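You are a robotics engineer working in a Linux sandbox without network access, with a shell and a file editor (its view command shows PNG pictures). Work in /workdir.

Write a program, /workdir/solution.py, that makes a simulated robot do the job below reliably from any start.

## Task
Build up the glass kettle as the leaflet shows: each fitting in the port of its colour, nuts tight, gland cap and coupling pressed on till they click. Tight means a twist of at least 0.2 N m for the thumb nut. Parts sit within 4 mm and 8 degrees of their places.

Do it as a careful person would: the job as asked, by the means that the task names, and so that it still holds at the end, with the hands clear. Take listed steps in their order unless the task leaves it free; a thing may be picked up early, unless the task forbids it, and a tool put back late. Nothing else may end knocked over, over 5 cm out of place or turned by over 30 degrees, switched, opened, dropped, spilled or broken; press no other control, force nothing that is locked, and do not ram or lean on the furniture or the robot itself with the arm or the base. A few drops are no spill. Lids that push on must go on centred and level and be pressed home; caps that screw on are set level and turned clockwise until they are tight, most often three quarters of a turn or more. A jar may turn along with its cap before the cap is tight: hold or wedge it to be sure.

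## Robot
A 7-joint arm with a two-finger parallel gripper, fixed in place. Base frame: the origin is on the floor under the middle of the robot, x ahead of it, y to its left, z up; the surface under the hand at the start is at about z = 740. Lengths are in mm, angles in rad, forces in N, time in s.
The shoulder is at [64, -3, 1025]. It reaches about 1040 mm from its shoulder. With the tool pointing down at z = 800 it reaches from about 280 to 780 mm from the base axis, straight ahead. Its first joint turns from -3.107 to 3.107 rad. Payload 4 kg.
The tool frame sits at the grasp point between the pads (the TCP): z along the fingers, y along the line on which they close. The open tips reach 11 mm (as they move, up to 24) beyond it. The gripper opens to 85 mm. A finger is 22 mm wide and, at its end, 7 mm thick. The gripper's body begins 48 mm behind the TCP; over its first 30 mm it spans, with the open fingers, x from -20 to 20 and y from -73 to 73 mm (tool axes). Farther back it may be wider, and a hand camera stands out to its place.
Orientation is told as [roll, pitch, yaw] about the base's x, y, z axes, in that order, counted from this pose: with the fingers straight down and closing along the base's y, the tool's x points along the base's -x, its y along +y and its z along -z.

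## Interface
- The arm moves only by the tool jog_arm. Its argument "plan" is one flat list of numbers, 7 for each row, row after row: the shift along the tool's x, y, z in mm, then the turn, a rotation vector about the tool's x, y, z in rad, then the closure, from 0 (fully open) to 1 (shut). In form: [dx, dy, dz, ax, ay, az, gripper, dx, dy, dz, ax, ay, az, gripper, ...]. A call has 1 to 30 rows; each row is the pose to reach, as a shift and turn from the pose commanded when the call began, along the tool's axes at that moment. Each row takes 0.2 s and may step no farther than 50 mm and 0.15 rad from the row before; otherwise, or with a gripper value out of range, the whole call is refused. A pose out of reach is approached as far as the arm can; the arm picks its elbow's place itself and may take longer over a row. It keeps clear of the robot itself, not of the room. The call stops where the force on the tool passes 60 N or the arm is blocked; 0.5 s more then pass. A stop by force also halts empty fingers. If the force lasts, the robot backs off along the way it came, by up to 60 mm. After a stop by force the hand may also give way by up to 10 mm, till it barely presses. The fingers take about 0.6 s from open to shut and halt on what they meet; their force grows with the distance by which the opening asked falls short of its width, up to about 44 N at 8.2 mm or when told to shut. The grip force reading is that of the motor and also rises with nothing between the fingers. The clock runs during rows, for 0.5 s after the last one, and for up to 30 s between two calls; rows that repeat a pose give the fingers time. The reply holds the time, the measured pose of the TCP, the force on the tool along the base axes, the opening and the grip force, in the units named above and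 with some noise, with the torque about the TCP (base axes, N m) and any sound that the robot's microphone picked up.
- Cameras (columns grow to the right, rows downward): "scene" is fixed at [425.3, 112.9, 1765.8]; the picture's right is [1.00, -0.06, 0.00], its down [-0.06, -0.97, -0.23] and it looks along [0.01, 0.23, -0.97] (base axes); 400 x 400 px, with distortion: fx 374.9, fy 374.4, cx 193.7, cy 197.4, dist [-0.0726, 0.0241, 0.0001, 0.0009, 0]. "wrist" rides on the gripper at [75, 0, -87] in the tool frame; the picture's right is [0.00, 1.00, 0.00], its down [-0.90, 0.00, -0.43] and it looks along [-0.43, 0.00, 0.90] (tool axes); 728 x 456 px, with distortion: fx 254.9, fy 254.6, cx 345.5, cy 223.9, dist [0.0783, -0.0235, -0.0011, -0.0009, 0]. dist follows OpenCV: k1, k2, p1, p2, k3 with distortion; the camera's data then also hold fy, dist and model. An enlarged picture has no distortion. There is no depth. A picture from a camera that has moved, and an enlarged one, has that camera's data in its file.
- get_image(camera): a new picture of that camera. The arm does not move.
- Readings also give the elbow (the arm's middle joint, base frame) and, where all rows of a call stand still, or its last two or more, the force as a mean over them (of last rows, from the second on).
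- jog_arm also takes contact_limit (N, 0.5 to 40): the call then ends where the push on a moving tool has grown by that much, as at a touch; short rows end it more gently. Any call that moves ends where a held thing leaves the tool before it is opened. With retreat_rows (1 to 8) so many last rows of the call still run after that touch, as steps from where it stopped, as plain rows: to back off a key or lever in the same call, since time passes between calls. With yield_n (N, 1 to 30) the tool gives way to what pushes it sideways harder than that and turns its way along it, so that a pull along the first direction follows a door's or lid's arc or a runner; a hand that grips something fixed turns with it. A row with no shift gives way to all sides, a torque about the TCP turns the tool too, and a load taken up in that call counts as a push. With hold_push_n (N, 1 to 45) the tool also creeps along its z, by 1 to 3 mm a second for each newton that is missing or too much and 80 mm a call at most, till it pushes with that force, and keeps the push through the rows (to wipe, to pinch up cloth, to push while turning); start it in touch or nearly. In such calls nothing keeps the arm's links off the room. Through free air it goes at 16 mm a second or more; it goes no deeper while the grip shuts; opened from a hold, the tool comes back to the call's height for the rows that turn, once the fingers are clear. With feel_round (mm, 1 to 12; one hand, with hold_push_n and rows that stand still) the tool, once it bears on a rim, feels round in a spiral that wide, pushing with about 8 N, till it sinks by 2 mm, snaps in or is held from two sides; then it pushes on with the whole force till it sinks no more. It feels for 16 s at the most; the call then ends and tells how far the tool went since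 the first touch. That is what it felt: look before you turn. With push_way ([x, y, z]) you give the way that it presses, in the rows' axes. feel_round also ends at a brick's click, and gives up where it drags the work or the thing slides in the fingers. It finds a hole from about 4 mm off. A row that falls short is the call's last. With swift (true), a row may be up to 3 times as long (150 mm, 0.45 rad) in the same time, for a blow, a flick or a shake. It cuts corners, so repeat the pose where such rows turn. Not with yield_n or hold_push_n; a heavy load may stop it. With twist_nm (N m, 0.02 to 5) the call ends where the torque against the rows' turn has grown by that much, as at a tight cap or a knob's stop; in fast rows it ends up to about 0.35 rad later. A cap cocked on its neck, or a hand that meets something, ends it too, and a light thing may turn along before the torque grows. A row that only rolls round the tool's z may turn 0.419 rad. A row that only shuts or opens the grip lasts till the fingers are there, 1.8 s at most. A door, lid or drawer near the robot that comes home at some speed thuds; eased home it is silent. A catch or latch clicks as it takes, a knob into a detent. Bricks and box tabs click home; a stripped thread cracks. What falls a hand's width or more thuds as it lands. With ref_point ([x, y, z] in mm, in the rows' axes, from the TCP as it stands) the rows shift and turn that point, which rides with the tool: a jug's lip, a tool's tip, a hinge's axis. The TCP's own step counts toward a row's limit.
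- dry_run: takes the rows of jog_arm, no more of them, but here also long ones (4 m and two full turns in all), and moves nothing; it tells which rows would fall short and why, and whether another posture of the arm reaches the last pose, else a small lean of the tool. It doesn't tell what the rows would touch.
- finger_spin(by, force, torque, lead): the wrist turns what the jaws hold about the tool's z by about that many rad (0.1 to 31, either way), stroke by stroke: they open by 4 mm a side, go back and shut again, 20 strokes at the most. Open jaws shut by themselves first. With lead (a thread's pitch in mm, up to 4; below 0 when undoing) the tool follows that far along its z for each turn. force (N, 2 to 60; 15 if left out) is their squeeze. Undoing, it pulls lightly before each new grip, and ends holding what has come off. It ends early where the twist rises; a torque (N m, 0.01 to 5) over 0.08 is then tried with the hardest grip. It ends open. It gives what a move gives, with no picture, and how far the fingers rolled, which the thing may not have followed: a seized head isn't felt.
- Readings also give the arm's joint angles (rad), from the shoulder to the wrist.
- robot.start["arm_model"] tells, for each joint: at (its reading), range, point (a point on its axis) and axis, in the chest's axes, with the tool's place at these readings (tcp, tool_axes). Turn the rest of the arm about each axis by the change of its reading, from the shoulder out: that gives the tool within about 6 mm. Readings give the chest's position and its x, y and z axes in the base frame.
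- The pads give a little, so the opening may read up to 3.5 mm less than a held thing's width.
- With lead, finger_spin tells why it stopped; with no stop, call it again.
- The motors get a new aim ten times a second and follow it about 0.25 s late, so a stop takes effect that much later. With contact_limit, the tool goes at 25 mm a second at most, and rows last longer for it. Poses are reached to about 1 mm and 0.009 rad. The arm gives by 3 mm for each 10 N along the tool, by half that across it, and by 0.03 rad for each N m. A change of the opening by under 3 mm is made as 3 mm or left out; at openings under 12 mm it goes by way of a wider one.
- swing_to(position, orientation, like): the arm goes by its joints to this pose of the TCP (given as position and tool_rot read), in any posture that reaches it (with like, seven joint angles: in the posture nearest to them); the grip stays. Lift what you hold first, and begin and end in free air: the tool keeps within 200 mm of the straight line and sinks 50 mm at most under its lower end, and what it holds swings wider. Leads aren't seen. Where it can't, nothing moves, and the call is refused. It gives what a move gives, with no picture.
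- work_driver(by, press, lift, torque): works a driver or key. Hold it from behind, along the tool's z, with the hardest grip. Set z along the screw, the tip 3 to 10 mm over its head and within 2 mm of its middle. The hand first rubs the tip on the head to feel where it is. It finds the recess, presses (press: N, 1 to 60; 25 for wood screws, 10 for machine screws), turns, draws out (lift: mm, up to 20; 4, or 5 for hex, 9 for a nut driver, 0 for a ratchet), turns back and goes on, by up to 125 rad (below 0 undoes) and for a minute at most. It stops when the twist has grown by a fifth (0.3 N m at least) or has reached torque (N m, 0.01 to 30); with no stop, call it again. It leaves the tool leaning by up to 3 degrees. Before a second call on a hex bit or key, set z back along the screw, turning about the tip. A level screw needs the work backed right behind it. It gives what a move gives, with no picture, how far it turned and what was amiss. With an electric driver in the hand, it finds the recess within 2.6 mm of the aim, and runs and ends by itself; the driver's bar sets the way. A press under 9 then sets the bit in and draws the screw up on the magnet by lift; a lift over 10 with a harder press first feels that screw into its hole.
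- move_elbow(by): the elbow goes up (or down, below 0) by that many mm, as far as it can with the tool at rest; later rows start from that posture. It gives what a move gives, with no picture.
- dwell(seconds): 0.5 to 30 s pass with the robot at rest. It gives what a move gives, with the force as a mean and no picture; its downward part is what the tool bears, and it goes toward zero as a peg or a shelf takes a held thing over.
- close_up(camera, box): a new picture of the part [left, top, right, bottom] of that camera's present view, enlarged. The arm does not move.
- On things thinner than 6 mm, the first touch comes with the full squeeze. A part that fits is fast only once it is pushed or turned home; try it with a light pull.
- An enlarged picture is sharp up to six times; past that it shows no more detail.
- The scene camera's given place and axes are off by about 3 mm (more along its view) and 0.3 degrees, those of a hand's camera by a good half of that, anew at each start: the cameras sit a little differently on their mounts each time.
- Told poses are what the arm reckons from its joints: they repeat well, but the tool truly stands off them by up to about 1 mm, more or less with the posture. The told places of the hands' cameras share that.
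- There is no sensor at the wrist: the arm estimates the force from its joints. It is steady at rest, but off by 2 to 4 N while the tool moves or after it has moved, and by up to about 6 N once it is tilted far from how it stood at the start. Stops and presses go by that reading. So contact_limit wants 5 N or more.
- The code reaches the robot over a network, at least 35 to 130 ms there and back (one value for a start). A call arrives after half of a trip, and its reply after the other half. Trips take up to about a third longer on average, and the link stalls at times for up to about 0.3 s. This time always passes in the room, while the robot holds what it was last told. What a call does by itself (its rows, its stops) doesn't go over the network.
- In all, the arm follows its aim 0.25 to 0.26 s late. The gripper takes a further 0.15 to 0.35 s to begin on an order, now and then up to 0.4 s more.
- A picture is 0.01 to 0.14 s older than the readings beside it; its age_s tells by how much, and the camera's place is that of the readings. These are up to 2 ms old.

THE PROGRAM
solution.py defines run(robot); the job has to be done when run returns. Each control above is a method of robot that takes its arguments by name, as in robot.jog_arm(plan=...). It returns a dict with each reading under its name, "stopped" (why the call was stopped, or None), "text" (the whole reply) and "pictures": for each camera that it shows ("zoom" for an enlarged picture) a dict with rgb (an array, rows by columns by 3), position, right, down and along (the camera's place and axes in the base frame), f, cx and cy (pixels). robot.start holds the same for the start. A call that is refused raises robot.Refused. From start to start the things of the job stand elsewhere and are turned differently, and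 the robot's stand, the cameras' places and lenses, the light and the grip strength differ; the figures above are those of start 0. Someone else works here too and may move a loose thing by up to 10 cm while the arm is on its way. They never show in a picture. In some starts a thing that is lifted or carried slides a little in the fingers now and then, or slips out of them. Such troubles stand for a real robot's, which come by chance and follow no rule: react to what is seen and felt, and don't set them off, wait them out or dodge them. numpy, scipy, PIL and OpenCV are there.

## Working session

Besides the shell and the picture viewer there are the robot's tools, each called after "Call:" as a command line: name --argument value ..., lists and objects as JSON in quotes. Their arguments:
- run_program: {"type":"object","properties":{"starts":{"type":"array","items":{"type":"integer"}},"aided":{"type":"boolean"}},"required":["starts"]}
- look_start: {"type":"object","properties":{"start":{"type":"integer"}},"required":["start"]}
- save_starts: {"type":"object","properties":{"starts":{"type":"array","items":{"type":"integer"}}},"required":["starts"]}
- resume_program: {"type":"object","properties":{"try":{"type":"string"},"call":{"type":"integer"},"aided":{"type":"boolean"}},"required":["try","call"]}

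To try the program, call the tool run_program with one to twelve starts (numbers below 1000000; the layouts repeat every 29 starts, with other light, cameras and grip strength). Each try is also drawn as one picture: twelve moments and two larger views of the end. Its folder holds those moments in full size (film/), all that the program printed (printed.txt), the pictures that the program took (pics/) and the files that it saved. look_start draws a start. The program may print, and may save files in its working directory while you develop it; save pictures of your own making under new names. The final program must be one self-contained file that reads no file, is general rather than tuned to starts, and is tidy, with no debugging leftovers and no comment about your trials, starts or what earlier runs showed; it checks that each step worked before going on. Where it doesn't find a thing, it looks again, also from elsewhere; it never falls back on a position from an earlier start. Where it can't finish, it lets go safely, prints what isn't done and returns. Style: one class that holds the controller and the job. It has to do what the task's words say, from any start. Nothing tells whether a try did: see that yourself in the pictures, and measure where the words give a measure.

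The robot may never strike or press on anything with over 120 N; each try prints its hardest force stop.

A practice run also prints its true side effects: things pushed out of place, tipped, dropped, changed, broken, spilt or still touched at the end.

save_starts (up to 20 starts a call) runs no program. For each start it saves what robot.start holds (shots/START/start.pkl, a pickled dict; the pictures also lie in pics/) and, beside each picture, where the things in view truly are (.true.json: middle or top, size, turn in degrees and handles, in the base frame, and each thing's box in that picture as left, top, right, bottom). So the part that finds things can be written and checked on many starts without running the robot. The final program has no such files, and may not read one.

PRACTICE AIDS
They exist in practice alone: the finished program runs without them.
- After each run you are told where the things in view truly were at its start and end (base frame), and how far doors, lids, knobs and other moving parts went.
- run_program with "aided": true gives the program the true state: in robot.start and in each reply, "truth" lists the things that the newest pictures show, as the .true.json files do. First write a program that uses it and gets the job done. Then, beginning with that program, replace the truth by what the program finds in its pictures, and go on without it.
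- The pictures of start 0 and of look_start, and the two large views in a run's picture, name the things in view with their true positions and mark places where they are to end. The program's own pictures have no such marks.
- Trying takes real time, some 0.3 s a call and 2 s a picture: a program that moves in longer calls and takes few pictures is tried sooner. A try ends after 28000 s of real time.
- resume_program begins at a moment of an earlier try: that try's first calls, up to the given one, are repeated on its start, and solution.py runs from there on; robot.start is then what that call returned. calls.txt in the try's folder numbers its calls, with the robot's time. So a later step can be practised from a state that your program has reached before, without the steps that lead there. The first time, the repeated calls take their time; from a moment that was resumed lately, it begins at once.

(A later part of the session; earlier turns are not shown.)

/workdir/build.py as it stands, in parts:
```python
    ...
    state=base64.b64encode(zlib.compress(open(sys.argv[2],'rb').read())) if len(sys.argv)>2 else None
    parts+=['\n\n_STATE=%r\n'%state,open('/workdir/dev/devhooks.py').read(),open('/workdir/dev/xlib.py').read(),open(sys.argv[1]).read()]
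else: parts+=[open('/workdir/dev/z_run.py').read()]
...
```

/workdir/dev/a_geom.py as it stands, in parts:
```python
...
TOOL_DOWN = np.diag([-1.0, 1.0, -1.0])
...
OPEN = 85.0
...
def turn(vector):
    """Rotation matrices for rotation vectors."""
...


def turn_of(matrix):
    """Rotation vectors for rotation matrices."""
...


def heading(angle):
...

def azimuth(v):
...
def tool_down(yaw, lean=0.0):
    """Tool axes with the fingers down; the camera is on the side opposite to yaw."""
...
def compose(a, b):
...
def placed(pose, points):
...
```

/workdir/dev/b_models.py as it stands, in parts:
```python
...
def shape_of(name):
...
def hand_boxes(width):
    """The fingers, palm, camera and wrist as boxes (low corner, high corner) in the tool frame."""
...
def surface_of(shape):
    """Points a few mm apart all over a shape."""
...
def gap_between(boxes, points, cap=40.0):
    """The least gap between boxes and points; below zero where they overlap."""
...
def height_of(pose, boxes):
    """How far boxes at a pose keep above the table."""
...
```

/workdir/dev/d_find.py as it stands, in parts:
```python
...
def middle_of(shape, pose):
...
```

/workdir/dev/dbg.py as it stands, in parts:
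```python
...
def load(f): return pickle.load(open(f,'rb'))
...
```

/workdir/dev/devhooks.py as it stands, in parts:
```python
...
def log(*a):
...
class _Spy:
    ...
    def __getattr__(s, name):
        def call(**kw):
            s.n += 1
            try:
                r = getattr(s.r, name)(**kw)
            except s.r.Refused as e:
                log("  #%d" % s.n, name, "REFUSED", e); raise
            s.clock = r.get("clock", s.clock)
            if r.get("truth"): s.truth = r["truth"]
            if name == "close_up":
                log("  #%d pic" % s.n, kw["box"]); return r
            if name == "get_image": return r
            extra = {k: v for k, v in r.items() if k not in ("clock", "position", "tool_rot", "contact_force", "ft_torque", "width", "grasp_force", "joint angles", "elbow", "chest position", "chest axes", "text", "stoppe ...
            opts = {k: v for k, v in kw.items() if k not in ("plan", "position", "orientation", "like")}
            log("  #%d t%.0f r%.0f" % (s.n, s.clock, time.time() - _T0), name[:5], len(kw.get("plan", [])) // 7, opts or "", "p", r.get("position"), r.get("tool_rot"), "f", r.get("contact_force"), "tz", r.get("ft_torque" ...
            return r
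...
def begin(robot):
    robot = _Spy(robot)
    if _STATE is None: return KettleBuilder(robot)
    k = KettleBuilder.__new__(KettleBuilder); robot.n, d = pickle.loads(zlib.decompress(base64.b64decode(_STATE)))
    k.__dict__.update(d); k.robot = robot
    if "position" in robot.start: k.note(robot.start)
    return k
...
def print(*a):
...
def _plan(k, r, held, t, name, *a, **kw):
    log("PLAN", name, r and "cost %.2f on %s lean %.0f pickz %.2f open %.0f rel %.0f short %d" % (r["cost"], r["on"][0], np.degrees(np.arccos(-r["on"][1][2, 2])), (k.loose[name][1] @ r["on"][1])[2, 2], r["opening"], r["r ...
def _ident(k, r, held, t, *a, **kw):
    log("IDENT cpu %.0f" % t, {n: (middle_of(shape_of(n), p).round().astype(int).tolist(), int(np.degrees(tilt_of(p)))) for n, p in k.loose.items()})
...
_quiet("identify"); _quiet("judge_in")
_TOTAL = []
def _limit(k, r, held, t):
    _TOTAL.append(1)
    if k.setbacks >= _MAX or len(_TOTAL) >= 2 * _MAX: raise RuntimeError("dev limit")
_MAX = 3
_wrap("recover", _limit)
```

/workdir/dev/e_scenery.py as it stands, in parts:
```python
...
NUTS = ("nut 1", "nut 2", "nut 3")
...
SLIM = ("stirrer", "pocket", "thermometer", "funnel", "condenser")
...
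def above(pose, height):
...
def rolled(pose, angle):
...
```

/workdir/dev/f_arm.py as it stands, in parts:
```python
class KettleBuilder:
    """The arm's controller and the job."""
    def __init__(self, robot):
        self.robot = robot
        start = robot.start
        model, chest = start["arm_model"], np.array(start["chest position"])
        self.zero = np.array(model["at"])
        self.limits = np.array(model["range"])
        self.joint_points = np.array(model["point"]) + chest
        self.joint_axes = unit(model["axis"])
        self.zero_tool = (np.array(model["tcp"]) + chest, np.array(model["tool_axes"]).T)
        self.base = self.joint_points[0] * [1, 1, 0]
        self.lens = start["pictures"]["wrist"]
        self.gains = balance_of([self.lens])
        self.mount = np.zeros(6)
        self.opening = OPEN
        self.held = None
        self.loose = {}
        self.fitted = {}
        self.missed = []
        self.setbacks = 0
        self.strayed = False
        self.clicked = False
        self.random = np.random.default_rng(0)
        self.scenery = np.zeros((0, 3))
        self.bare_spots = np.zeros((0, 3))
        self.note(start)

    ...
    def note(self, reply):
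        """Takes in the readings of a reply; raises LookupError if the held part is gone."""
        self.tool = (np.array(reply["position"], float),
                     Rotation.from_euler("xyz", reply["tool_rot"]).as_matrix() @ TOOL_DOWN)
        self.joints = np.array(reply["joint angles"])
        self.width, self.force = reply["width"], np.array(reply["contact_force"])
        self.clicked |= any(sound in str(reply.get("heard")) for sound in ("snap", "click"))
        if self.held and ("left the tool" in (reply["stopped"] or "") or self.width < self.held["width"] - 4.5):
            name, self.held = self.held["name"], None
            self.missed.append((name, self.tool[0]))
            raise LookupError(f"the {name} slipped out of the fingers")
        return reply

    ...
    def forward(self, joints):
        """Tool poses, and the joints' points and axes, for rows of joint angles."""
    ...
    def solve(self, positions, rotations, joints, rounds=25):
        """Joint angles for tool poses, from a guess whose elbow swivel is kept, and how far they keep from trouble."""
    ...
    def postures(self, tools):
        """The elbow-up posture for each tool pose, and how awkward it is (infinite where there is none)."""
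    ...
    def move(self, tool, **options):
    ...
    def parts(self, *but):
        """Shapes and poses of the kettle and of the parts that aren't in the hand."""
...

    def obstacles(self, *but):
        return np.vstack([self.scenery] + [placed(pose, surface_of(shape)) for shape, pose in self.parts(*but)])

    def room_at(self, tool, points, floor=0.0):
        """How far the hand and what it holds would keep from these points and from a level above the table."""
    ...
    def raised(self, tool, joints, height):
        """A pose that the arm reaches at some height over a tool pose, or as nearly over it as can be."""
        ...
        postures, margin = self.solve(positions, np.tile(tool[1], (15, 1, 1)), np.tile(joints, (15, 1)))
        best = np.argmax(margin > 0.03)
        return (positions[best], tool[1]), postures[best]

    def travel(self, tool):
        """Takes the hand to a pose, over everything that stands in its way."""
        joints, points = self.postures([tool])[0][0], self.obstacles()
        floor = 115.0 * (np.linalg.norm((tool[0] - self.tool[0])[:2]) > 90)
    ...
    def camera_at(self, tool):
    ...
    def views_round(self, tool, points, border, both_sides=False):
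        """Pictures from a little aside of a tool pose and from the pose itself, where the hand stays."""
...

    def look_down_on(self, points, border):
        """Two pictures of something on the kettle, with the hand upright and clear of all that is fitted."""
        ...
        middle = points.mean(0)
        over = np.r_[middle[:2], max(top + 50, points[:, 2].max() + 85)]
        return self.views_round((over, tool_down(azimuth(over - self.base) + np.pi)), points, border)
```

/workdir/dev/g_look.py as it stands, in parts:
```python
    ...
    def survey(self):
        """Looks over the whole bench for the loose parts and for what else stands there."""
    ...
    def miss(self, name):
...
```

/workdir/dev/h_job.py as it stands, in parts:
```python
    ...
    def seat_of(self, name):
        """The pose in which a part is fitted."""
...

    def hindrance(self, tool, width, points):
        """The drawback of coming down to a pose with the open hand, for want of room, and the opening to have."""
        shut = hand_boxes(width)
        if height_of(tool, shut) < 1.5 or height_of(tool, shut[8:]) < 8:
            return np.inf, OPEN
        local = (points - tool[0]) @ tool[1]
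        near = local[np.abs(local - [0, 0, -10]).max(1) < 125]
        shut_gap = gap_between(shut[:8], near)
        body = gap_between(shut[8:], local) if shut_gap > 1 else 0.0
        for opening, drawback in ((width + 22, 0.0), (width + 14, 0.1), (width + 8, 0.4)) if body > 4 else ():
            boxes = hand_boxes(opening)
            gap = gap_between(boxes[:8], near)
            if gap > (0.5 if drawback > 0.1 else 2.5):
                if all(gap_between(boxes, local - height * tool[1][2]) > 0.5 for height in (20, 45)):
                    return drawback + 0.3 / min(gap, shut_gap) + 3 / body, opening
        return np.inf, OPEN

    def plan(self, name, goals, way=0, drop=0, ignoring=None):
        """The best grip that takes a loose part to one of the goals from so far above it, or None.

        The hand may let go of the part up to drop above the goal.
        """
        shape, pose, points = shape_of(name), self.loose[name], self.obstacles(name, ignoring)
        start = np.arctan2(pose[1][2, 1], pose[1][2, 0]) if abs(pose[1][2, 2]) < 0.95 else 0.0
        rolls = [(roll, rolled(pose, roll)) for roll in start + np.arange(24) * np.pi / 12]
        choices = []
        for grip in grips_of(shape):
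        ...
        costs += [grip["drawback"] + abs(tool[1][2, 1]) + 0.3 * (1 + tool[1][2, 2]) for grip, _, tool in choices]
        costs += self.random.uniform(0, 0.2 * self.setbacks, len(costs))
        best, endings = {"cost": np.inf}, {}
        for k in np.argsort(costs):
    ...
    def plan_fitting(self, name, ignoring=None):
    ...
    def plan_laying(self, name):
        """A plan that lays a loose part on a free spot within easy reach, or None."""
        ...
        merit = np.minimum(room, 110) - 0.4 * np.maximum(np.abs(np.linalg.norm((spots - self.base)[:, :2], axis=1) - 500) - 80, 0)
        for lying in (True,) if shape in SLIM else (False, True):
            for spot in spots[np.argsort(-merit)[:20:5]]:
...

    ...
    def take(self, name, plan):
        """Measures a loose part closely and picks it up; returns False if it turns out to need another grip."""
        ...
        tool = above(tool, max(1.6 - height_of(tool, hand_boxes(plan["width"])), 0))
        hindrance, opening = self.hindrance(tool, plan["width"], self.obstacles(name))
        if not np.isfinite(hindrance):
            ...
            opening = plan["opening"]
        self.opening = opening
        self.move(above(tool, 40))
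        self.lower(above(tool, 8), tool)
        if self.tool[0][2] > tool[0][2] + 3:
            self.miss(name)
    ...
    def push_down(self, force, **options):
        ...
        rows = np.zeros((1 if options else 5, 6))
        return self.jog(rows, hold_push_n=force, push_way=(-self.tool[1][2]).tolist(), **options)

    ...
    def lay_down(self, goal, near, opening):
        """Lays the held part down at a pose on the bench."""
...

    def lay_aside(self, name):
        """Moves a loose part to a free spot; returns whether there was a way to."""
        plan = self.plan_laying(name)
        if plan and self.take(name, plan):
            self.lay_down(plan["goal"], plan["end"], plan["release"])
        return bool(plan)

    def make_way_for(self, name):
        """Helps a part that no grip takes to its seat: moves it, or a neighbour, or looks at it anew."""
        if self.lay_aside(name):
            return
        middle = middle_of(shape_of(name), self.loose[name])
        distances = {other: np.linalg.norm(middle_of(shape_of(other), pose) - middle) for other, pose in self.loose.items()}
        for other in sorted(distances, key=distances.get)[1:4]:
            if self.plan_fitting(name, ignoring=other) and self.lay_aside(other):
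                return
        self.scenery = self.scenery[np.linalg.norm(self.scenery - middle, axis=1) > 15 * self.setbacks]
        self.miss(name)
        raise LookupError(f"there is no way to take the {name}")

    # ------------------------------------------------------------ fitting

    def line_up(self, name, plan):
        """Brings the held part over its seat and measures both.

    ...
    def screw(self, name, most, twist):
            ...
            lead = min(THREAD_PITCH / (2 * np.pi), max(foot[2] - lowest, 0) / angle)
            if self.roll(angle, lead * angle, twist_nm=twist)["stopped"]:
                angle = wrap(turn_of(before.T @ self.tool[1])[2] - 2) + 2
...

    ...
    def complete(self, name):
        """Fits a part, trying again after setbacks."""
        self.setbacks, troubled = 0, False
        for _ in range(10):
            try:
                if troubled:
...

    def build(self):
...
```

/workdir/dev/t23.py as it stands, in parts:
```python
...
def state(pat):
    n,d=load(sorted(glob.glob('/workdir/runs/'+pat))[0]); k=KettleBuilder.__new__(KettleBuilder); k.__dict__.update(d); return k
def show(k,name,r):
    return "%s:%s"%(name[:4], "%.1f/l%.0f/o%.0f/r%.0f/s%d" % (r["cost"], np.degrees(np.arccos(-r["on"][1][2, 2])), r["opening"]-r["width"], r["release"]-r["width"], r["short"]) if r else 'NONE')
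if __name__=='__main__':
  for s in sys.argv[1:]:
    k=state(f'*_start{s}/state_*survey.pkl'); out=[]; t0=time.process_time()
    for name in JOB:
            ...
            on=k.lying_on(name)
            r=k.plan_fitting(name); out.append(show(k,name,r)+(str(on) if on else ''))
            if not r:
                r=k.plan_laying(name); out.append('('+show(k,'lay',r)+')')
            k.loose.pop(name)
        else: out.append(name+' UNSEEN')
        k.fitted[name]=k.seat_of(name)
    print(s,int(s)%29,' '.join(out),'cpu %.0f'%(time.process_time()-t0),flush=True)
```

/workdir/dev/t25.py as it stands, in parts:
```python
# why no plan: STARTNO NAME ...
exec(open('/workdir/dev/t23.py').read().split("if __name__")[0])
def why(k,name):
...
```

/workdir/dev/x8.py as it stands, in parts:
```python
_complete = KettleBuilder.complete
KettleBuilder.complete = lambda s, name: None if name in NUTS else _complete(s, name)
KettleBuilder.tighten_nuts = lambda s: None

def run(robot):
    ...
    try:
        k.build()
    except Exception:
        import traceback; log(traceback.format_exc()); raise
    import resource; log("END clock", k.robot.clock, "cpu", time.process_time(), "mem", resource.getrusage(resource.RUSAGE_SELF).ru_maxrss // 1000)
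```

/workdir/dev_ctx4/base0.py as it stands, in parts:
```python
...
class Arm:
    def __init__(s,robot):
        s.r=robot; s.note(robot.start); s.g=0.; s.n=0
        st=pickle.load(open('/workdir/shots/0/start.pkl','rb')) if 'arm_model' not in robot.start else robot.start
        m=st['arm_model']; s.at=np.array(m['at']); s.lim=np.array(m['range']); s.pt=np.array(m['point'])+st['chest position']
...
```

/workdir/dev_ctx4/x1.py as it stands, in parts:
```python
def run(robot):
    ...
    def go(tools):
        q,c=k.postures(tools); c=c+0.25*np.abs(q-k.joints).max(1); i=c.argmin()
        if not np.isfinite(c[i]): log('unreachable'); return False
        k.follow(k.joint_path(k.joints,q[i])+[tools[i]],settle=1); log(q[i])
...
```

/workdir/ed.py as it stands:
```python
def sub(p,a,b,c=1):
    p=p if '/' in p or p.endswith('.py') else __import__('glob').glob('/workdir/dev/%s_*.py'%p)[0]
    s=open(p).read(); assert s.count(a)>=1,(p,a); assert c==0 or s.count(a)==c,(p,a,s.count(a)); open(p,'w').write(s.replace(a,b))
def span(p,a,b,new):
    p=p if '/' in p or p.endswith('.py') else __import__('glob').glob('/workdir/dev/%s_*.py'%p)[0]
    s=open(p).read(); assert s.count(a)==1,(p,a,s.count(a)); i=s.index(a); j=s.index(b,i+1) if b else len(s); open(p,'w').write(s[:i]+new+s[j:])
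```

```bash
cd /workdir && python3 - <<'E'
from ed import *
sub('f','''    def obstacles(self, *but):
        return np.vstack([self.scenery] + [placed(pose, surface_of(shape)) for shape, pose in self.parts(*but)])
''','''    def surfaces(self, *but):
        return np.vstack([placed(pose, surface_of(shape)) for shape, pose in self.parts(*but)])

    def obstacles(self, *but):
        return np.vstack([self.scenery, self.surfaces(*but)])
''')
sub('f','''        self.setbacks = 0
''','''        self.moved = []
        self.tried = []
        self.leeway = 0.0
        self.setbacks = 0
''')
span('h','    def hindrance(','    def plan(self','''    def hindrance(self, tool, width, points):
        """The drawback of coming down to a pose with the open hand, for want of room, and the opening to have.

        The points are those of other parts; the scenery, which is known less well, counts as shrunk by the leeway.
        """
        shut = hand_boxes(width)
        if height_of(tool, shut) < 1.5 or height_of(tool, shut[8:]) < 8:
            return np.inf, OPEN
        whole = [(cloud - tool[0]) @ tool[1] for cloud in (points, self.scenery)]
        near = [cloud[np.abs(cloud - [0, 0, -10]).max(1) < 125] for cloud in whole]

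        def gap(boxes, clouds, height=0.0):
            boxes = boxes + height * tool[1][2]
            return min(gap_between(boxes, clouds[0]), gap_between(boxes, clouds[1]) + self.leeway)

        shut_gap = gap(shut[:8], near)
        body = gap(shut[8:], whole) if shut_gap > 1 else 0.0
        for opening, drawback in ((width + 22, 0.0), (width + 14, 0.1), (width + 8, 0.4)) if body > 4 else ():
            boxes = hand_boxes(opening)
            open_gap = gap(boxes[:8], near)
            if open_gap > (0.5 if drawback > 0.1 else 2.5) and all(gap(boxes, whole, up) > 0.5 for up in (20, 45)):
                return drawback + 0.3 / min(open_gap, shut_gap) + 3 / body + 0.1 * self.leeway * (open_gap < 8), opening
        return np.inf, OPEN

''')
sub('h','''self.loose[name], self.obstacles(name, ignoring)
        start = np.arctan2(pose[1][2, 1], pose[1][2, 0]) if abs(pose[1][2, 2]) < 0.95 else 0.0
        rolls = [(roll, rolled(pose, roll)) for roll in start + np.arange(24) * np.pi / 12]
''','''self.loose[name], self.surfaces(name, ignoring)
        lying = abs(pose[1][2, 2]) < 0.95
        angles = azimuth(pose[1][2]) * lying + np.arange(0, 2 * np.pi, np.pi / (36 if lying or self.leeway else 12))
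        rolls = [(roll, rolled(pose, roll)) for roll in angles]
''')
sub('h','''        costs += self.random.uniform(0, 0.2 * self.setbacks, len(costs))
        best, endings''','''        for position, axes in self.tried:
            costs += [np.linalg.norm(tool[0] - position) < 10 and np.abs(tool[1] - axes).max() < 0.3 for _, _, tool in choices]
        best, endings''')
sub('h','self.hindrance(tool, plan["width"], self.obstacles(name))','self.hindrance(tool, plan["width"], self.surfaces(name))')
sub('h','''        self.opening = opening
        self.move(above(tool, 40))
''','''        self.opening = opening
        self.tried.append(tool)
        self.move(above(tool, 40))
''')
sub('h','for lying in (True,) if shape in SLIM else (False, True):','for lying in (True,) if shape in SLIM else (False, True)[:1 + (shape not in ("ring", "plate"))]:')
span('h','    def lay_aside(','    # ------------------------------------------------------------ fitting','''    def lay_aside(self, name):
        """Moves a loose part to a free spot, unless that was done twice already; returns whether there was a way to."""
        plan = self.moved.count(name) < 2 and self.plan_laying(name)
        if plan and self.take(name, plan):
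            self.lay_down(plan["goal"], plan["end"], plan["release"])
            self.moved.append(name)
        return bool(plan)

    def make_way_for(self, name):
        """Helps a part that no grip takes to its seat: moves it or a neighbour, or trusts the scenery less."""
        if self.leeway >= 6:
            middle = middle_of(shape_of(name), self.loose[name])
            neighbours = [other for other, pose in self.loose.items()
                          if other != name and np.linalg.norm(middle_of(shape_of(other), pose) - middle) < 130]
            if self.lay_aside(name) or any(self.plan_fitting(name, ignoring=other) and self.lay_aside(other)
                                           for other in neighbours):
                return
        self.leeway += 3
        if self.leeway > 18:
            self.leeway = 0.0
            self.miss(name)
            raise LookupError(f"there is no way to take the {name}")

''')
sub('h','''        self.setbacks, troubled = 0, False
        for _ in range(10):
            try:''','''        self.setbacks, self.leeway, self.moved, self.tried, troubled = 0, 0.0, [], [], False
        for _ in range(40):
            if self.setbacks > 7:
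                break
            try:''')
sub('dev/t23.py','k.__dict__.update(d); return k','k.__dict__.update(dict(moved=[],tried=[],leeway=0.),**d); return k')
span('dev/t23.py','            r=k.plan_fitting(name)','            k.loose.pop(name)','''            for k.leeway in np.arange(0,19,3.):
                r=k.plan_fitting(name); tag=''
                if not r and k.leeway>=6: r=k.plan_laying(name); tag='LAY'
                if r: break
            out.append(show(k,name,r)+(str(on) if on else '')+(' <<%s %d>>'%(tag,k.leeway) if k.leeway else ''))
''')
sub('dev/t23.py','np.arccos(-r["on"][1][2, 2])','np.arccos(np.clip(-r["on"][1][2, 2],-1,1))')
sub('dev/t23.py','''"%s:%s"%(name[:4], "%.1f/l%.0f/o%.0f/r%.0f/s%d" % (''','''"%s:%s"%(name[:4], ("%.1f/l%.0f/o%.0f/r%.0f/s%d" % (''')
sub('dev/t23.py','''r["short"]) if r''','''r["short"])).replace('/o22','').replace('/r22','').replace('/s0','').replace('/l0','') if r''')
E
export OMP_NUM_THREADS=1 && (python3 dev/t23.py 68 69 70 71 & python3 dev/t23.py 72 73 74 75; wait)
```

```text
68 10 ring:1.2 stir:2.3/l75 plat:1.3/l15 nut :0.8 nut :0.7 nut :2.5/l45 << 3>> glan:0.9 cap:1.9/l30 coup:2.4/l45 pock:3.6/l90/r8/s12 ther:1.5/l45 funn:1.9/l90 stop:1.0 cond:0.7/l15 nozz:0.9 cpu 24
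72 14 ring:1.3 stir:3.5/l75/r14/s4 plat:1.0 nut :1.5/l15 nut :0.7 nut :1.4/l15 glan:1.4 << 3>> cap:2.2 coup:0.6 pock:1.9/l75/s4 ther:1.7/l75 funn:2.0/l90 stop:1.3 cond:0.8/l15 nozz:1.2 cpu 24
73 15 ring:1.2 stir:2.7/l75/r14 plat:1.0 nut :1.9/l30 nut :0.7 nut :0.8 glan:0.9 cap:1.5/l15 coup:0.8 pock:2.0/l75/s4 ther:2.1/l75 funn:1.2/l45 stop:1.5/l15 cond:0.8 nozz:1.3 cpu 19
69 11 ring:1.2 stir:2.8/l75 plat:1.2 nut :1.4/l15 nut :1.3/l15 nut :1.0 glan:1.1 cap:1.7/l15 coup:0.6 pock:1.6/l45 ther:3.2/l90/o8 funn:2.6/l60 << 6>> stop:1.4/l15 cond:3.0/l75 nozz:1.5/l15 cpu 20
70 12 ring:1.3 stir:3.3/l60/s4 plat:0.9 nut :0.9 nut :0.8 nut :0.7 glan:0.9 cap:2.7/l45 << 6>> coup:1.0/l15 pock:3.9/l75/o8 <<LAY 6>> ther:2.7/l75 funn:1.7/l90 stop:1.0 cond:0.5 nozz:0.9 cpu 30
71 13 ring:1.2 stir:3.8/l90/r14 plat:1.0 nut :0.7 nut :0.8 nut :0.8 glan:0.8 cap:1.0 coup:0.6 pock:2.8/l90/s12 ther:2.3/l90 funn:1.7/l75 stop:1.1 cond:0.6 nozz:1.1 cpu 19
74 16 ring:1.2 stir:1.9/l75 plat:0.9 nut :2.0/l15 nut :0.7 nut :0.7 glan:0.8 cap:NONE['funnel'] <<LAY 18>> coup:1.2/l15 pock:2.0/l45/s12 ther:1.9/l75 funn:2.6/l90 stop:1.0 cond:0.5 nozz:0.9 cpu 111
75 17 ring:1.5['condenser'] stir:1.6/l75 plat:1.0 nut :0.8 nut :0.7 nut :0.9 glan:0.9 cap:1.0 coup:0.7 pock:2.9/l75/o14/s8 ther:2.1/l90 funn:1.6/l75 stop:0.9 cond:1.6/l75 nozz:0.9 cpu 19
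```

```bash
cd /workdir && python3 - <<'E'
from ed import *
span('dev/devhooks.py','_TOTAL = []','_MAX = 3','''_TOTAL = []
class _Stop(BaseException): pass
def _limit(k, r, held, t):
    _TOTAL.append(1)
    if k.setbacks >= _MAX or len(_TOTAL) >= 3 * _MAX: raise _Stop()
''')
sub('dev/x5.py','''    except Exception:
        import traceback; log(traceback.format_exc()); raise
''','''    except _Stop:
        log("!! DEV LIMIT")
    except Exception:
        import traceback; log(traceback.format_exc())
''')
sub('dev/devhooks.py','''"cpu %.1f" % t)
def _ident''','''"cpu %.1f" % t, "leeway %d" % k.leeway if k.leeway else "")
def _ident''')
sub('dev/devhooks.py','np.arccos(-r["on"][1][2, 2])','np.arccos(np.clip(-r["on"][1][2, 2], -1, 1))')
sub('dev/devhooks.py','k.__dict__.update(d); k.robot = robot','k.__dict__.update(dict(moved=[], tried=[], leeway=0.0), **d); k.robot = robot')
open('dev/x8.py','w').write('''_complete = KettleBuilder.complete
KettleBuilder.complete = lambda s, name: None if name in NUTS else _complete(s, name)
KettleBuilder.tighten_nuts = lambda s: None
'''+open('dev/x5.py').read())
E
python3 build.py dev/x8.py && python3 -c "import solution" && rm -f log.txt && rm -rf runs/0[01]*/pics runs/02[0-6]*/pics
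```

```text
(no output)
```

Call:
run_program --starts '[76,77,78]' --aided true

```text
start 76: the program ran to its end; ended at 0 s after 0 calls; force stops 0; side effects: none; picture: runs/027_start76/film.png
truly, at the start (base frame, mm): paddle stirrer middle [431.0, -371.0, 755.0], turned -165.0 degrees; seal ring middle [29.0, -431.0, 746.0], turned 122.0 degrees; head plate middle [252.0, -245.0, 762.0], turned 45.0 degrees; stirrer gland middle [419.0, -234.0, 817.0], turned -135.0 degrees; thermometer pocket middle [209.0, -147.0, 749.0], turned 135.0 degrees; stem thermometer middle [401.0, -57.0, 750.0], turned 142.0 degrees; dropping funnel middle [223.0, -748.0, 757.0], turned 145.0 degrees; funnel stopper middle [-43.0, -496.0, 779.0], turned -135.0 degrees; coil condenser middle [235.0, -584.0, 803.0], turned -98.0 degrees; vacuum nozzle middle [42.0, -581.0, 788.0], turned -135.0 degrees; gland cap middle [400.0, -288.0, 747.0], turned 166.0 degrees; stirrer coupling middle [122.0, -229.0, 751.0], turned -177.0 degrees; thumb nut middle [166.0, -331.0, 748.0], turned 159.0 degrees; thumb nut middle [147.0, -543.0, 748.0], turned -80.0 degrees; thumb nut middle [184.0, -620.0, 748.0], turned 173.0 degrees; blue plug middle [-116.0, -585.0, 747.0], turned -128.0 degrees
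truly, at the end (base frame, mm): paddle stirrer middle [431.0, -371.0, 755.0], turned -165.0 degrees; seal ring middle [29.0, -431.0, 746.0], turned 122.0 degrees; head plate middle [252.0, -245.0, 762.0], turned 45.0 degrees; stirrer gland middle [419.0, -234.0, 817.0], turned -135.0 degrees; thermometer pocket middle [209.0, -147.0, 749.0], turned 135.0 degrees; stem thermometer middle [401.0, -57.0, 750.0], turned 142.0 degrees; dropping funnel middle [223.0, -748.0, 757.0], turned 145.0 degrees; funnel stopper middle [-43.0, -496.0, 779.0], turned -135.0 degrees; coil condenser middle [235.0, -584.0, 803.0], turned -98.0 degrees; vacuum nozzle middle [42.0, -581.0, 788.0], turned -135.0 degrees; gland cap middle [400.0, -288.0, 747.0], turned 166.0 degrees; stirrer coupling middle [122.0, -229.0, 751.0], turned -177.0 degrees; thumb nut middle [166.0, -331.0, 748.0], turned 159.0 degrees; thumb nut middle [147.0, -543.0, 748.0], turned -80.0 degrees; thumb nut middle [184.0, -620.0, 748.0], turned 173.0 degrees; blue plug middle [-116.0, -585.0, 747.0], turned -128.0 degrees

start 77: the program ran to its end; ended at 0 s after 0 calls; force stops 0; side effects: none; picture: runs/027_start77/film.png
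truly, at the start (base frame, mm): paddle stirrer middle [452.0, 554.0, 764.0], turned 66.0 degrees; seal ring middle [731.0, 159.0, 747.0], turned 126.0 degrees; head plate middle [316.0, 236.0, 762.0], turned 141.0 degrees; stirrer gland middle [305.0, 419.0, 817.0], turned -45.0 degrees; thermometer pocket middle [360.0, 380.0, 749.0], turned 151.0 degrees; stem thermometer middle [635.0, 359.0, 750.0], turned 88.0 degrees; dropping funnel middle [561.0, 21.0, 757.0], turned 152.0 degrees; funnel stopper middle [566.0, -43.0, 779.0], turned -45.0 degrees; coil condenser middle [640.0, 180.0, 803.0], turned 162.0 degrees; vacuum nozzle middle [651.0, 42.0, 788.0], turned -45.0 degrees; gland cap middle [499.0, 415.0, 747.0], turned -34.0 degrees; stirrer coupling middle [518.0, -9.0, 751.0], turned 154.0 degrees; thumb nut middle [487.0, 85.0, 748.0], turned -136.0 degrees; thumb nut middle [663.0, 252.0, 748.0], turned 108.0 degrees; thumb nut middle [425.0, 341.0, 748.0], turned -149.0 degrees; collar nut middle [172.0, 521.0, 753.0], turned -45.0 degrees
truly, at the end (base frame, mm): paddle stirrer middle [452.0, 554.0, 764.0], turned 66.0 degrees; seal ring middle [731.0, 159.0, 747.0], turned 126.0 degrees; head plate middle [316.0, 236.0, 762.0], turned 141.0 degrees; stirrer gland middle [305.0, 419.0, 817.0], turned -45.0 degrees; thermometer pocket middle [360.0, 380.0, 749.0], turned 151.0 degrees; stem thermometer middle [635.0, 359.0, 750.0], turned 88.0 degrees; dropping funnel middle [561.0, 21.0, 757.0], turned 152.0 degrees; funnel stopper middle [566.0, -43.0, 779.0], turned -45.0 degrees; coil condenser middle [640.0, 180.0, 803.0], turned 162.0 degrees; vacuum nozzle middle [651.0, 42.0, 788.0], turned -45.0 degrees; gland cap middle [499.0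, 415.0, 747.0], turned -34.0 degrees; stirrer coupling middle [518.0, -9.0, 751.0], turned 154.0 degrees; thumb nut middle [487.0, 85.0, 748.0], turned -136.0 degrees; thumb nut middle [663.0, 252.0, 748.0], turned 108.0 degrees; thumb nut middle [425.0, 341.0, 748.0], turned -149.0 degrees; collar nut middle [172.0, 521.0, 753.0], turned -45.0 degrees

start 78: the program ran to its end; ended at 0 s after 0 calls; force stops 0; side effects: none; picture: runs/027_start78/film.png
truly, at the start (base frame, mm): paddle stirrer middle [618.0, -16.0, 755.0], turned -5.0 degrees; seal ring middle [375.0, -383.0, 746.0], turned -93.0 degrees; head plate middle [367.0, -110.0, 762.0], turned 13.0 degrees; stirrer gland middle [512.0, 31.0, 817.0], turned -90.0 degrees; thermometer pocket middle [527.0, -33.0, 749.0], turned 152.0 degrees; dropping funnel middle [657.0, -436.0, 757.0], turned -69.0 degrees; funnel stopper middle [370.0, -481.0, 779.0], turned -90.0 degrees; coil condenser middle [312.0, -495.0, 803.0], turned 150.0 degrees; vacuum nozzle middle [490.0, -481.0, 788.0], turned -90.0 degrees; gland cap middle [580.0, -95.0, 747.0], turned -157.0 degrees; stirrer coupling middle [502.0, -377.0, 751.0], turned -91.0 degrees; thumb nut middle [679.0, -335.0, 748.0], turned -128.0 degrees; thumb nut middle [699.0, -201.0, 748.0], turned -9.0 degrees; thumb nut middle [586.0, -361.0, 748.0], turned -66.0 degrees; glass kettle middle [553.0, -225.0, 810.0], turned -90.0 degrees; leaflet middle [854.0, -296.0, 873.0], turned -89.0 degrees
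truly, at the end (base frame, mm): paddle stirrer middle [618.0, -16.0, 755.0], turned -5.0 degrees; seal ring middle [375.0, -383.0, 746.0], turned -93.0 degrees; head plate middle [367.0, -110.0, 762.0], turned 13.0 degrees; stirrer gland middle [512.0, 31.0, 817.0], turned -90.0 degrees; thermometer pocket middle [527.0, -33.0, 749.0], turned 152.0 degrees; dropping funnel middle [657.0, -436.0, 757.0], turned -69.0 degrees; funnel stopper middle [370.0, -481.0, 779.0], turned -90.0 degrees; coil condenser middle [312.0, -495.0, 803.0], turned 150.0 degrees; vacuum nozzle middle [490.0, -481.0, 788.0], turned -90.0 degrees; gland cap middle [580.0, -95.0, 747.0], turned -157.0 degrees; stirrer coupling middle [502.0, -377.0, 751.0], turned -91.0 degrees; thumb nut middle [679.0, -335.0, 748.0], turned -128.0 degrees; thumb nut middle [699.0, -201.0, 748.0], turned -9.0 degrees; thumb nut middle [586.0, -361.0, 748.0], turned -66.0 degrees; glass kettle middle [553.0, -225.0, 810.0], turned -90.0 degrees; leaflet middle [854.0, -296.0, 873.0], turned -89.0 degrees
```

```bash
cd /workdir && cat runs/027_start76/log.txt | head -20
```

```text
Traceback (most recent call last):
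  File "solution.py", line 2027, in run
    k.build()
    ~~~~~~~^^
  File "solution.py", line 1882, in build
    self.find_kettle()
    ~~~~~~~~~~~~~~~~^^
  File "solution.py", line 1953, in g
    t = time.process_time(); held = self.held and dict(self.held); r = f(self, *a, **kw); after(self, r, held, time.process_time() - t, *a, **kw); return r
                                                                       ~^^^^^^^^^^^^^^^^
  File "solution.py", line 1266, in find_kettle
    if self.calibrate(centre):
       ~~~~~~~~~~~~~~^^^^^^^^
  File "solution.py", line 1275, in calibrate
    over = self.easiest([(centre + 300 * UP, tool_down(outward + np.pi))])
  File "solution.py", line 1188, in easiest
    points = self.obstacles()
  File "solution.py", line 1144, in obstacles
    return np.vstack([self.scenery, self.surfaces(*but)])
                                    ~~~~~~~~~~~~~^^^^^^
```

```bash
cd /workdir && python3 - <<'E'
from ed import *
sub('f','return np.vstack([placed(pose, surface_of(shape)) for shape, pose in self.parts(*but)])','return np.vstack([np.zeros((0, 3))] + [placed(pose, surface_of(shape)) for shape, pose in self.parts(*but)])')
E
cat > dev/mock.py <<'E'
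# logic smoke test: fake kinematic robot + perfect vision, from a survey state.  usage: mock.py START [...]
exec(open('/workdir/dev/t23.py').read().split("if __name__")[0])
class Fake:
    class Refused(Exception): pass
    def __init__(s,k): s.k=k; s.tool=k.tool; s.q=k.joints; s.w=85.; s.t=0; s.n=0; s.least=99; s.worst=None
    def reply(s,stopped=None,**kw):
        s.n+=1
        return dict({'position':s.tool[0],'tool_rot':Rotation.from_matrix(s.tool[1]@TOOL_DOWN).as_euler('xyz'),'joint angles':s.q,'width':s.w,'contact_force':[0,0,0],'ft_torque':[0,0,0],'stopped':stopped},**kw)
    def jog_arm(s,plan,**o):
        rows=np.reshape(plan,(-1,7)); assert 1<=len(rows)<=30; ref=s.tool; last=np.zeros(6); s.t+=.2*len(rows)+.6
        for r in rows:
            assert np.linalg.norm(r[:3]-last[:3])<=50.01 and np.linalg.norm(turn_of(turn(r[3:6])@turn(last[3:]).T))<=(.42 if abs(r[3:5]).max()<1e-9 else .151),(r,last); last=r[:6]
            t=compose(ref,(r[:3],turn(r[3:6]))); q,m=s.k.solve(t[0][None],t[1][None],s.q[None])
            if m[0]<-.5: print('   unreachable',t[0],s.q.round(2)); return s.reply('fell short')
            if ((q[0]<s.k.limits[:,0])|(q[0]>s.k.limits[:,1])).any(): print('   limit',q[0].round(2))
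            s.tool,s.q=t,q[0]
            if s.k.travelling:
                room=s.k.room_at(t,s.k.surfaces())
                if room<s.least: s.least,s.worst=room,(s.k.held and s.k.held['name'],t[0].round())
        s.w=85*(1-rows[-1,6])
        if s.k.gripping: s.w=max(s.w,s.k.gripping)
        if s.k.held: s.w=s.k.held['width']
        return s.reply('twist' if 'twist_nm' in o and o['twist_nm']<.4 and False else None,heard='snap' if 'hold_push_n' in o else None)
    def swing_to(s,position,orientation,like):
        s.tool=(np.array(position),Rotation.from_euler('xyz',orientation).as_matrix()@TOOL_DOWN); s.q=np.array(like); s.t+=3; return s.reply()
def mock(k):
    k.robot=Fake(k); k.gripping=0; k.travelling=False
    k.picture=lambda *a,**kw: dict(k.camera_at(k.tool))
    k.measure=lambda name,pose,*a,**kw:(pose,.8)
    k.judge=lambda name,pose,views:(1.,pose)
    k.measure_held=lambda:None
    k.find_kettle=k.survey=lambda:None
    take,travel=k.take,k.travel
    def t(name,plan):
        k.gripping=plan['width']; r=take(name,plan); k.gripping=0; return r
    def tr(tool):
        k.travelling=True; r=travel(tool); k.travelling=False; return r
    k.take,k.travel=t,tr
    k.tighten_nuts=lambda:k.fitted.update({n:k.seat_of(n) for n in NUTS})
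    return k
if __name__=='__main__':
  KettleBuilder(type('R',(),{'start':load('/workdir/shots/0/start.pkl')})).obstacles()
  for s in sys.argv[1:]:
    k=mock(state(f'*_start{s}/state_*survey.pkl')); t0=time.process_time(); k.build()
    print(s,'calls',k.robot.n,'time %.0f'%k.robot.t,'least room %.1f'%k.robot.least,k.robot.worst,'cpu %.0f'%(time.process_time()-t0),flush=True)
E
export OMP_NUM_THREADS=1 && (python3 dev/mock.py 68 69 70 71 & python3 dev/mock.py 72 73 74 75; wait)
```

```text
   limit [ 0.01  0.45  0.    1.26 -0.44  1.41 -3.07]
   limit [ 0.01  0.44  0.    1.12 -0.44  1.54 -3.13]
The kettle is built up.
   unreachable [ 540.348  338.133 1162.026] [ 0.61  0.78  0.    0.41 -0.    1.95  0.  ]
72 calls 365 time 554 least room -14.3 ('stirrer', array([383., 506., 853.])) cpu 28
The kettle is built up.
68 calls 371 time 562 least room -3.9 ('stirrer', array([626.,  80., 858.])) cpu 30
The kettle is built up.
   unreachable [ 575.557  303.092 1161.961] [ 0.53  0.85  0.    0.26 -0.    2.03  0.  ]
73 calls 365 time 554 least room -11.8 ('stirrer', array([431., 459., 853.])) cpu 25
   unreachable [532.238 494.226 996.   ] [ 0.81  1.    0.    0.41 -0.    1.74  0.  ]
   unreachable [602.244 320.484 941.889] [0.6  1.22 0.   0.27 0.14 1.92 3.  ]
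   unreachable [ 471.522  479.32  1101.973] [ 0.86  0.85  0.    0.36 -0.    1.93  0.  ]
The kettle is built up.
   unreachable [ 458.492  464.147 1131.973] [ 0.86  0.85  0.    0.36 -0.    1.93  0.  ]
69 calls 363 time 554 least room -5.9 ('stirrer', array([263., 665., 846.])) cpu 27
The kettle is built up.
74 calls 392 time 594 least room 0.8 ('funnel', array([487., 318., 996.])) cpu 29
The kettle is built up.
70 calls 386 time 586 least room -11.1 ('stirrer', array([283., 533., 850.])) cpu 39
The kettle is built up.
75 calls 388 time 587 least room 0.5 ('funnel', array([452., 354., 996.])) cpu 24
The kettle is built up.
71 calls 364 time 560 least room 0.8 ('funnel', array([555., 240., 998.])) cpu 23<string>:51: UserWarning: Gimbal lock detected. Setting third angle to zero since it is not possible to uniquely determine all angles.
<string>:51: UserWarning: Gimbal lock detected. Setting third angle to zero since it is not possible to uniquely determine all angles.
```

```bash
cd /workdir && python3 - <<'E'
from ed import *
sub('dev/mock.py',"class Fake:","import traceback,warnings; warnings.simplefilter('ignore')\ndef where(): return '>'.join(f.name for f in traceback.extract_stack()[2:-2] if f.name not in ('tr','t','follow','jog','move','complete'))\nclass Fake:")
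sub('dev/mock.py',"t[0],s.q.round(2))","t[0],s.q.round(2),where(),list(s.k.fitted)[-1])")
sub('dev/mock.py',"q[0].round(2))","q[0].round(2),where(),list(s.k.fitted)[-1])")
E
export OMP_NUM_THREADS=1 && (python3 dev/mock.py 69 & python3 dev/mock.py 72; wait)
```

```text
   unreachable [532.238 494.226 996.   ] [ 0.81  1.    0.    0.41 -0.    1.74  0.  ] fit_part>check>look_down_on>views_round>travel nut 1
   unreachable [602.244 320.484 941.889] [0.6  1.22 0.   0.27 0.14 1.92 3.  ] fit_part>insert>line_up>step_aside>travel stopper
   unreachable [ 471.522  479.32  1101.973] [ 0.86  0.85  0.    0.36 -0.    1.93  0.  ] fit_part>check>look_down_on>views_round>travel nozzle
The kettle is built up.
   unreachable [ 458.492  464.147 1131.973] [ 0.86  0.85  0.    0.36 -0.    1.93  0.  ] rise nozzle
69 calls 363 time 554 least room -5.9 ('stirrer', array([263., 665., 846.])) cpu 27
   limit [ 0.01  0.45  0.    1.26 -0.44  1.41 -3.07] fit_part>insert>line_up>step_aside>travel thermometer
   limit [ 0.01  0.44  0.    1.12 -0.44  1.54 -3.13] fit_part>insert>line_up>step_aside>travel thermometer
The kettle is built up.
   unreachable [ 540.348  338.133 1162.026] [ 0.61  0.78  0.    0.41 -0.    1.95  0.  ] rise nozzle
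72 calls 365 time 554 least room -14.3 ('stirrer', array([383., 506., 853.])) cpu 27
```

```bash
cd /workdir && python3 - <<'E'
from ed import *
sub('f','''        best = np.argmax(margin > 0.03)
        return (positions[best], tool[1]), postures[best]
''','''        best = np.argmax(margin > 0.03)
        if margin[best] > 0.03:
            return (positions[best], tool[1]), postures[best]
        joints = np.clip(postures[margin.argmax()], self.limits[:, 0] + 0.05, self.limits[:, 1] - 0.05)
        return tuple(entry[0] for entry in self.forward(joints[None])[:2]), joints
''')
sub('f','''        return self.views_round((over, tool_down(azimuth(over - self.base) + np.pi)), points, border)
''','''        over -= heading(azimuth(over - self.base)) * max(np.linalg.norm((over - self.base)[:2]) - 620, 0)
        return self.views_round((over, tool_down(azimuth(over - self.base) + np.pi)), points, border)
''') if 0 else sub('g','''        return self.views_round((over, tool_down(azimuth(over - self.base) + np.pi)), points, border)
''','''        tool = (over, tool_down(azimuth(over - self.base) + np.pi))
        return self.views_round(self.raised(tool, self.postures([tool])[0][0], 0)[0], points, border)
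''') if 'def look_down_on' in open('dev/g_look.py').read() else sub('f','''        return self.views_round((over, tool_down(azimuth(over - self.base) + np.pi)), points, border)
''','''        tool = (over, tool_down(azimuth(over - self.base) + np.pi))
        return self.views_round(self.raised(tool, self.postures([tool])[0][0], 0)[0], points, border)
''')
E
export OMP_NUM_THREADS=1 && (python3 dev/mock.py 69 & python3 dev/mock.py 72; wait); python3 build.py dev/x8.py && python3 -c "import solution" && rm -f log.txt
```

```text
The kettle is built up.
   unreachable [ 458.492  464.147 1131.973] [ 0.86  0.85  0.    0.36 -0.    1.93  0.  ] rise nozzle
69 calls 363 time 554 least room -5.9 ('stirrer', array([263., 665., 846.])) cpu 27
The kettle is built up.
   unreachable [ 540.348  338.133 1162.026] [ 0.61  0.78  0.    0.41 -0.    1.95  0.  ] rise nozzle
72 calls 365 time 554 least room -14.3 ('stirrer', array([383., 506., 853.])) cpu 28
```

Call:
run_program --starts '[76,77,78]' --aided true

```text
start 76: the program ran to its end; ended at 470 s after 407 calls; force stops 0; side effects: none; picture: runs/028_start76/film.png
truly, at the start (base frame, mm): paddle stirrer middle [431.0, -371.0, 755.0], turned -165.0 degrees; seal ring middle [29.0, -431.0, 746.0], turned 122.0 degrees; head plate middle [252.0, -245.0, 762.0], turned 45.0 degrees; stirrer gland middle [419.0, -234.0, 817.0], turned -135.0 degrees; thermometer pocket middle [209.0, -147.0, 749.0], turned 135.0 degrees; stem thermometer middle [401.0, -57.0, 750.0], turned 142.0 degrees; dropping funnel middle [223.0, -748.0, 757.0], turned 145.0 degrees; funnel stopper middle [-43.0, -496.0, 779.0], turned -135.0 degrees; coil condenser middle [235.0, -584.0, 803.0], turned -98.0 degrees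; vacuum nozzle middle [42.0, -581.0, 788.0], turned -135.0 degrees; gland cap middle [400.0, -288.0, 747.0], turned 166.0 degrees; stirrer coupling middle [122.0, -229.0, 751.0], turned -177.0 degrees; thumb nut middle [166.0, -331.0, 748.0], turned 159.0 degrees; thumb nut middle [147.0, -543.0, 748.0], turned -80.0 degrees; thumb nut middle [184.0, -620.0, 748.0], turned 173.0 degrees; blue plug middle [-116.0, -585.0, 747.0], turned -128.0 degrees
truly, at the end (base frame, mm): paddle stirrer middle [236.0, -467.0, 854.0], turned 177.0 degrees; seal ring middle [266.0, -441.0, 846.0], turned -173.0 degrees; head plate middle [252.0, -245.0, 762.0], turned 45.0 degrees; stirrer gland middle [419.0, -234.0, 817.0], turned -135.0 degrees; thermometer pocket middle [209.0, -147.0, 749.0], turned 135.0 degrees; stem thermometer middle [401.0, -57.0, 750.0], turned 142.0 degrees; dropping funnel middle [223.0, -748.0, 757.0], turned 145.0 degrees; funnel stopper middle [-43.0, -496.0, 779.0], turned -135.0 degrees; coil condenser middle [235.0, -584.0, 803.0], turned -98.0 degrees; vacuum nozzle middle [42.0, -581.0, 788.0], turned -135.0 degrees; gland cap middle [398.0, -288.0, 747.0], turned 165.0 degrees; thumb nut middle [147.0, -543.0, 748.0], turned -80.0 degrees; thumb nut middle [184.0, -620.0, 748.0], turned 173.0 degrees; leaflet middle [522.0, -605.0, 873.0], turned -135.0 degrees; glass kettle middle [267.0, -441.0, 810.0], turned -132.0 degrees; collar nut middle [620.0, -200.0, 753.0], turned -135.0 degrees
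Trying again: the stirrer slipped out of the fingers.
Trying again: the stirrer isn't to be found.
Trying again: the stirrer isn't where it was.

start 77: the program ran to its end; ended at 1086 s after 675 calls; force stops 0; side effects: none; picture: runs/028_start77/film.png
truly, at the start (base frame, mm): paddle stirrer middle [452.0, 554.0, 764.0], turned 66.0 degrees; seal ring middle [731.0, 159.0, 747.0], turned 126.0 degrees; head plate middle [316.0, 236.0, 762.0], turned 141.0 degrees; stirrer gland middle [305.0, 419.0, 817.0], turned -45.0 degrees; thermometer pocket middle [360.0, 380.0, 749.0], turned 151.0 degrees; stem thermometer middle [635.0, 359.0, 750.0], turned 88.0 degrees; dropping funnel middle [561.0, 21.0, 757.0], turned 152.0 degrees; funnel stopper middle [566.0, -43.0, 779.0], turned -45.0 degrees; coil condenser middle [640.0, 180.0, 803.0], turned 162.0 degrees; vacuum nozzle middle [651.0, 42.0, 788.0], turned -45.0 degrees; gland cap middle [499.0, 415.0, 747.0], turned -34.0 degrees; stirrer coupling middle [518.0, -9.0, 751.0], turned 154.0 degrees; thumb nut middle [487.0, 85.0, 748.0], turned -136.0 degrees; thumb nut middle [663.0, 252.0, 748.0], turned 108.0 degrees; thumb nut middle [425.0, 341.0, 748.0], turned -149.0 degrees; collar nut middle [172.0, 521.0, 753.0], turned -45.0 degrees
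truly, at the end (base frame, mm): head plate middle [523.0, 276.0, 874.0], turned -45.0 degrees; stirrer gland middle [515.0, 269.0, 897.0], turned 102.0 degrees; thermometer pocket middle [489.0, 243.0, 852.0], turned 145.0 degrees; stem thermometer middle [489.0, 243.0, 867.0], turned -166.0 degrees; dropping funnel middle [551.0, 259.0, 908.0], turned -149.0 degrees; funnel stopper middle [551.0, 259.0, 974.0], turned -68.0 degrees; coil condenser middle [509.0, 304.0, 919.0], turned 79.0 degrees; vacuum nozzle middle [506.0, 305.0, 992.0], turned 84.0 degrees; gland cap middle [515.0, 269.0, 919.0], turned 173.0 degrees; stirrer coupling middle [515.0, 268.0, 943.0], turned 73.0 degrees; thumb nut middle [487.0, 85.0, 748.0], turned -136.0 degrees; thumb nut middle [663.0, 252.0, 748.0], turned 108.0 degrees; thumb nut middle [425.0, 341.0, 748.0], turned -149.0 degrees; glass kettle middle [515.0, 267.0, 810.0], turned -45.0 degrees; leaflet middle [742.0, 494.0, 873.0], turned -45.0 degrees
Trying again: the pocket isn't where it was.
Trying again: the pocket isn't where it was.
Trying again: the plate isn't where it was.
Trying again: the plate isn't where it was.
The kettle is built up.

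start 78: the program ran to its end; ended at 427 s after 325 calls; force stops 0; side effects: none; picture: runs/028_start78/film.png
truly, at the start (base frame, mm): paddle stirrer middle [618.0, -16.0, 755.0], turned -5.0 degrees; seal ring middle [375.0, -383.0, 746.0], turned -93.0 degrees; head plate middle [367.0, -110.0, 762.0], turned 13.0 degrees; stirrer gland middle [512.0, 31.0, 817.0], turned -90.0 degrees; thermometer pocket middle [527.0, -33.0, 749.0], turned 152.0 degrees; dropping funnel middle [657.0, -436.0, 757.0], turned -69.0 degrees; funnel stopper middle [370.0, -481.0, 779.0], turned -90.0 degrees; coil condenser middle [312.0, -495.0, 803.0], turned 150.0 degrees; vacuum nozzle middle [490.0, -481.0, 788.0], turned -90.0 degrees; gland cap middle [580.0, -95.0, 747.0], turned -157.0 degrees; stirrer coupling middle [502.0, -377.0, 751.0], turned -91.0 degrees; thumb nut middle [679.0, -335.0, 748.0], turned -128.0 degrees; thumb nut middle [699.0, -201.0, 748.0], turned -9.0 degrees; thumb nut middle [586.0, -361.0, 748.0], turned -66.0 degrees; glass kettle middle [553.0, -225.0, 810.0], turned -90.0 degrees; leaflet middle [854.0, -296.0, 873.0], turned -89.0 degrees
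truly, at the end (base frame, mm): paddle stirrer middle [571.0, -223.0, 832.0], turned 74.0 degrees; seal ring middle [554.0, -225.0, 846.0], turned 175.0 degrees; head plate middle [367.0, -110.0, 762.0], turned 13.0 degrees; stirrer gland middle [512.0, 31.0, 817.0], turned -90.0 degrees; thermometer pocket middle [527.0, -33.0, 749.0], turned 152.0 degrees; stem thermometer middle [720.0, -26.0, 750.0], turned 110.0 degrees; dropping funnel middle [657.0, -436.0, 757.0], turned -69.0 degrees; funnel stopper middle [370.0, -481.0, 779.0], turned -90.0 degrees; coil condenser middle [312.0, -495.0, 803.0], turned 150.0 degrees; vacuum nozzle middle [490.0, -481.0, 788.0], turned -90.0 degrees; gland cap middle [580.0, -95.0, 747.0], turned -157.0 degrees; stirrer coupling middle [502.0, -377.0, 751.0], turned -91.0 degrees; thumb nut middle [699.0, -201.0, 748.0], turned -9.0 degrees; thumb nut middle [586.0, -361.0, 748.0], turned -66.0 degrees; leaflet middle [902.0, -297.0, 873.0], turned -90.0 degrees; wiring chart middle [887.0, -860.0, 930.0], turned -90.0 degrees
Trying again: the stirrer slipped out of the fingers.
Trying again: the stirrer isn't where it was.
Trying again: the stirrer isn't where it was.
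```

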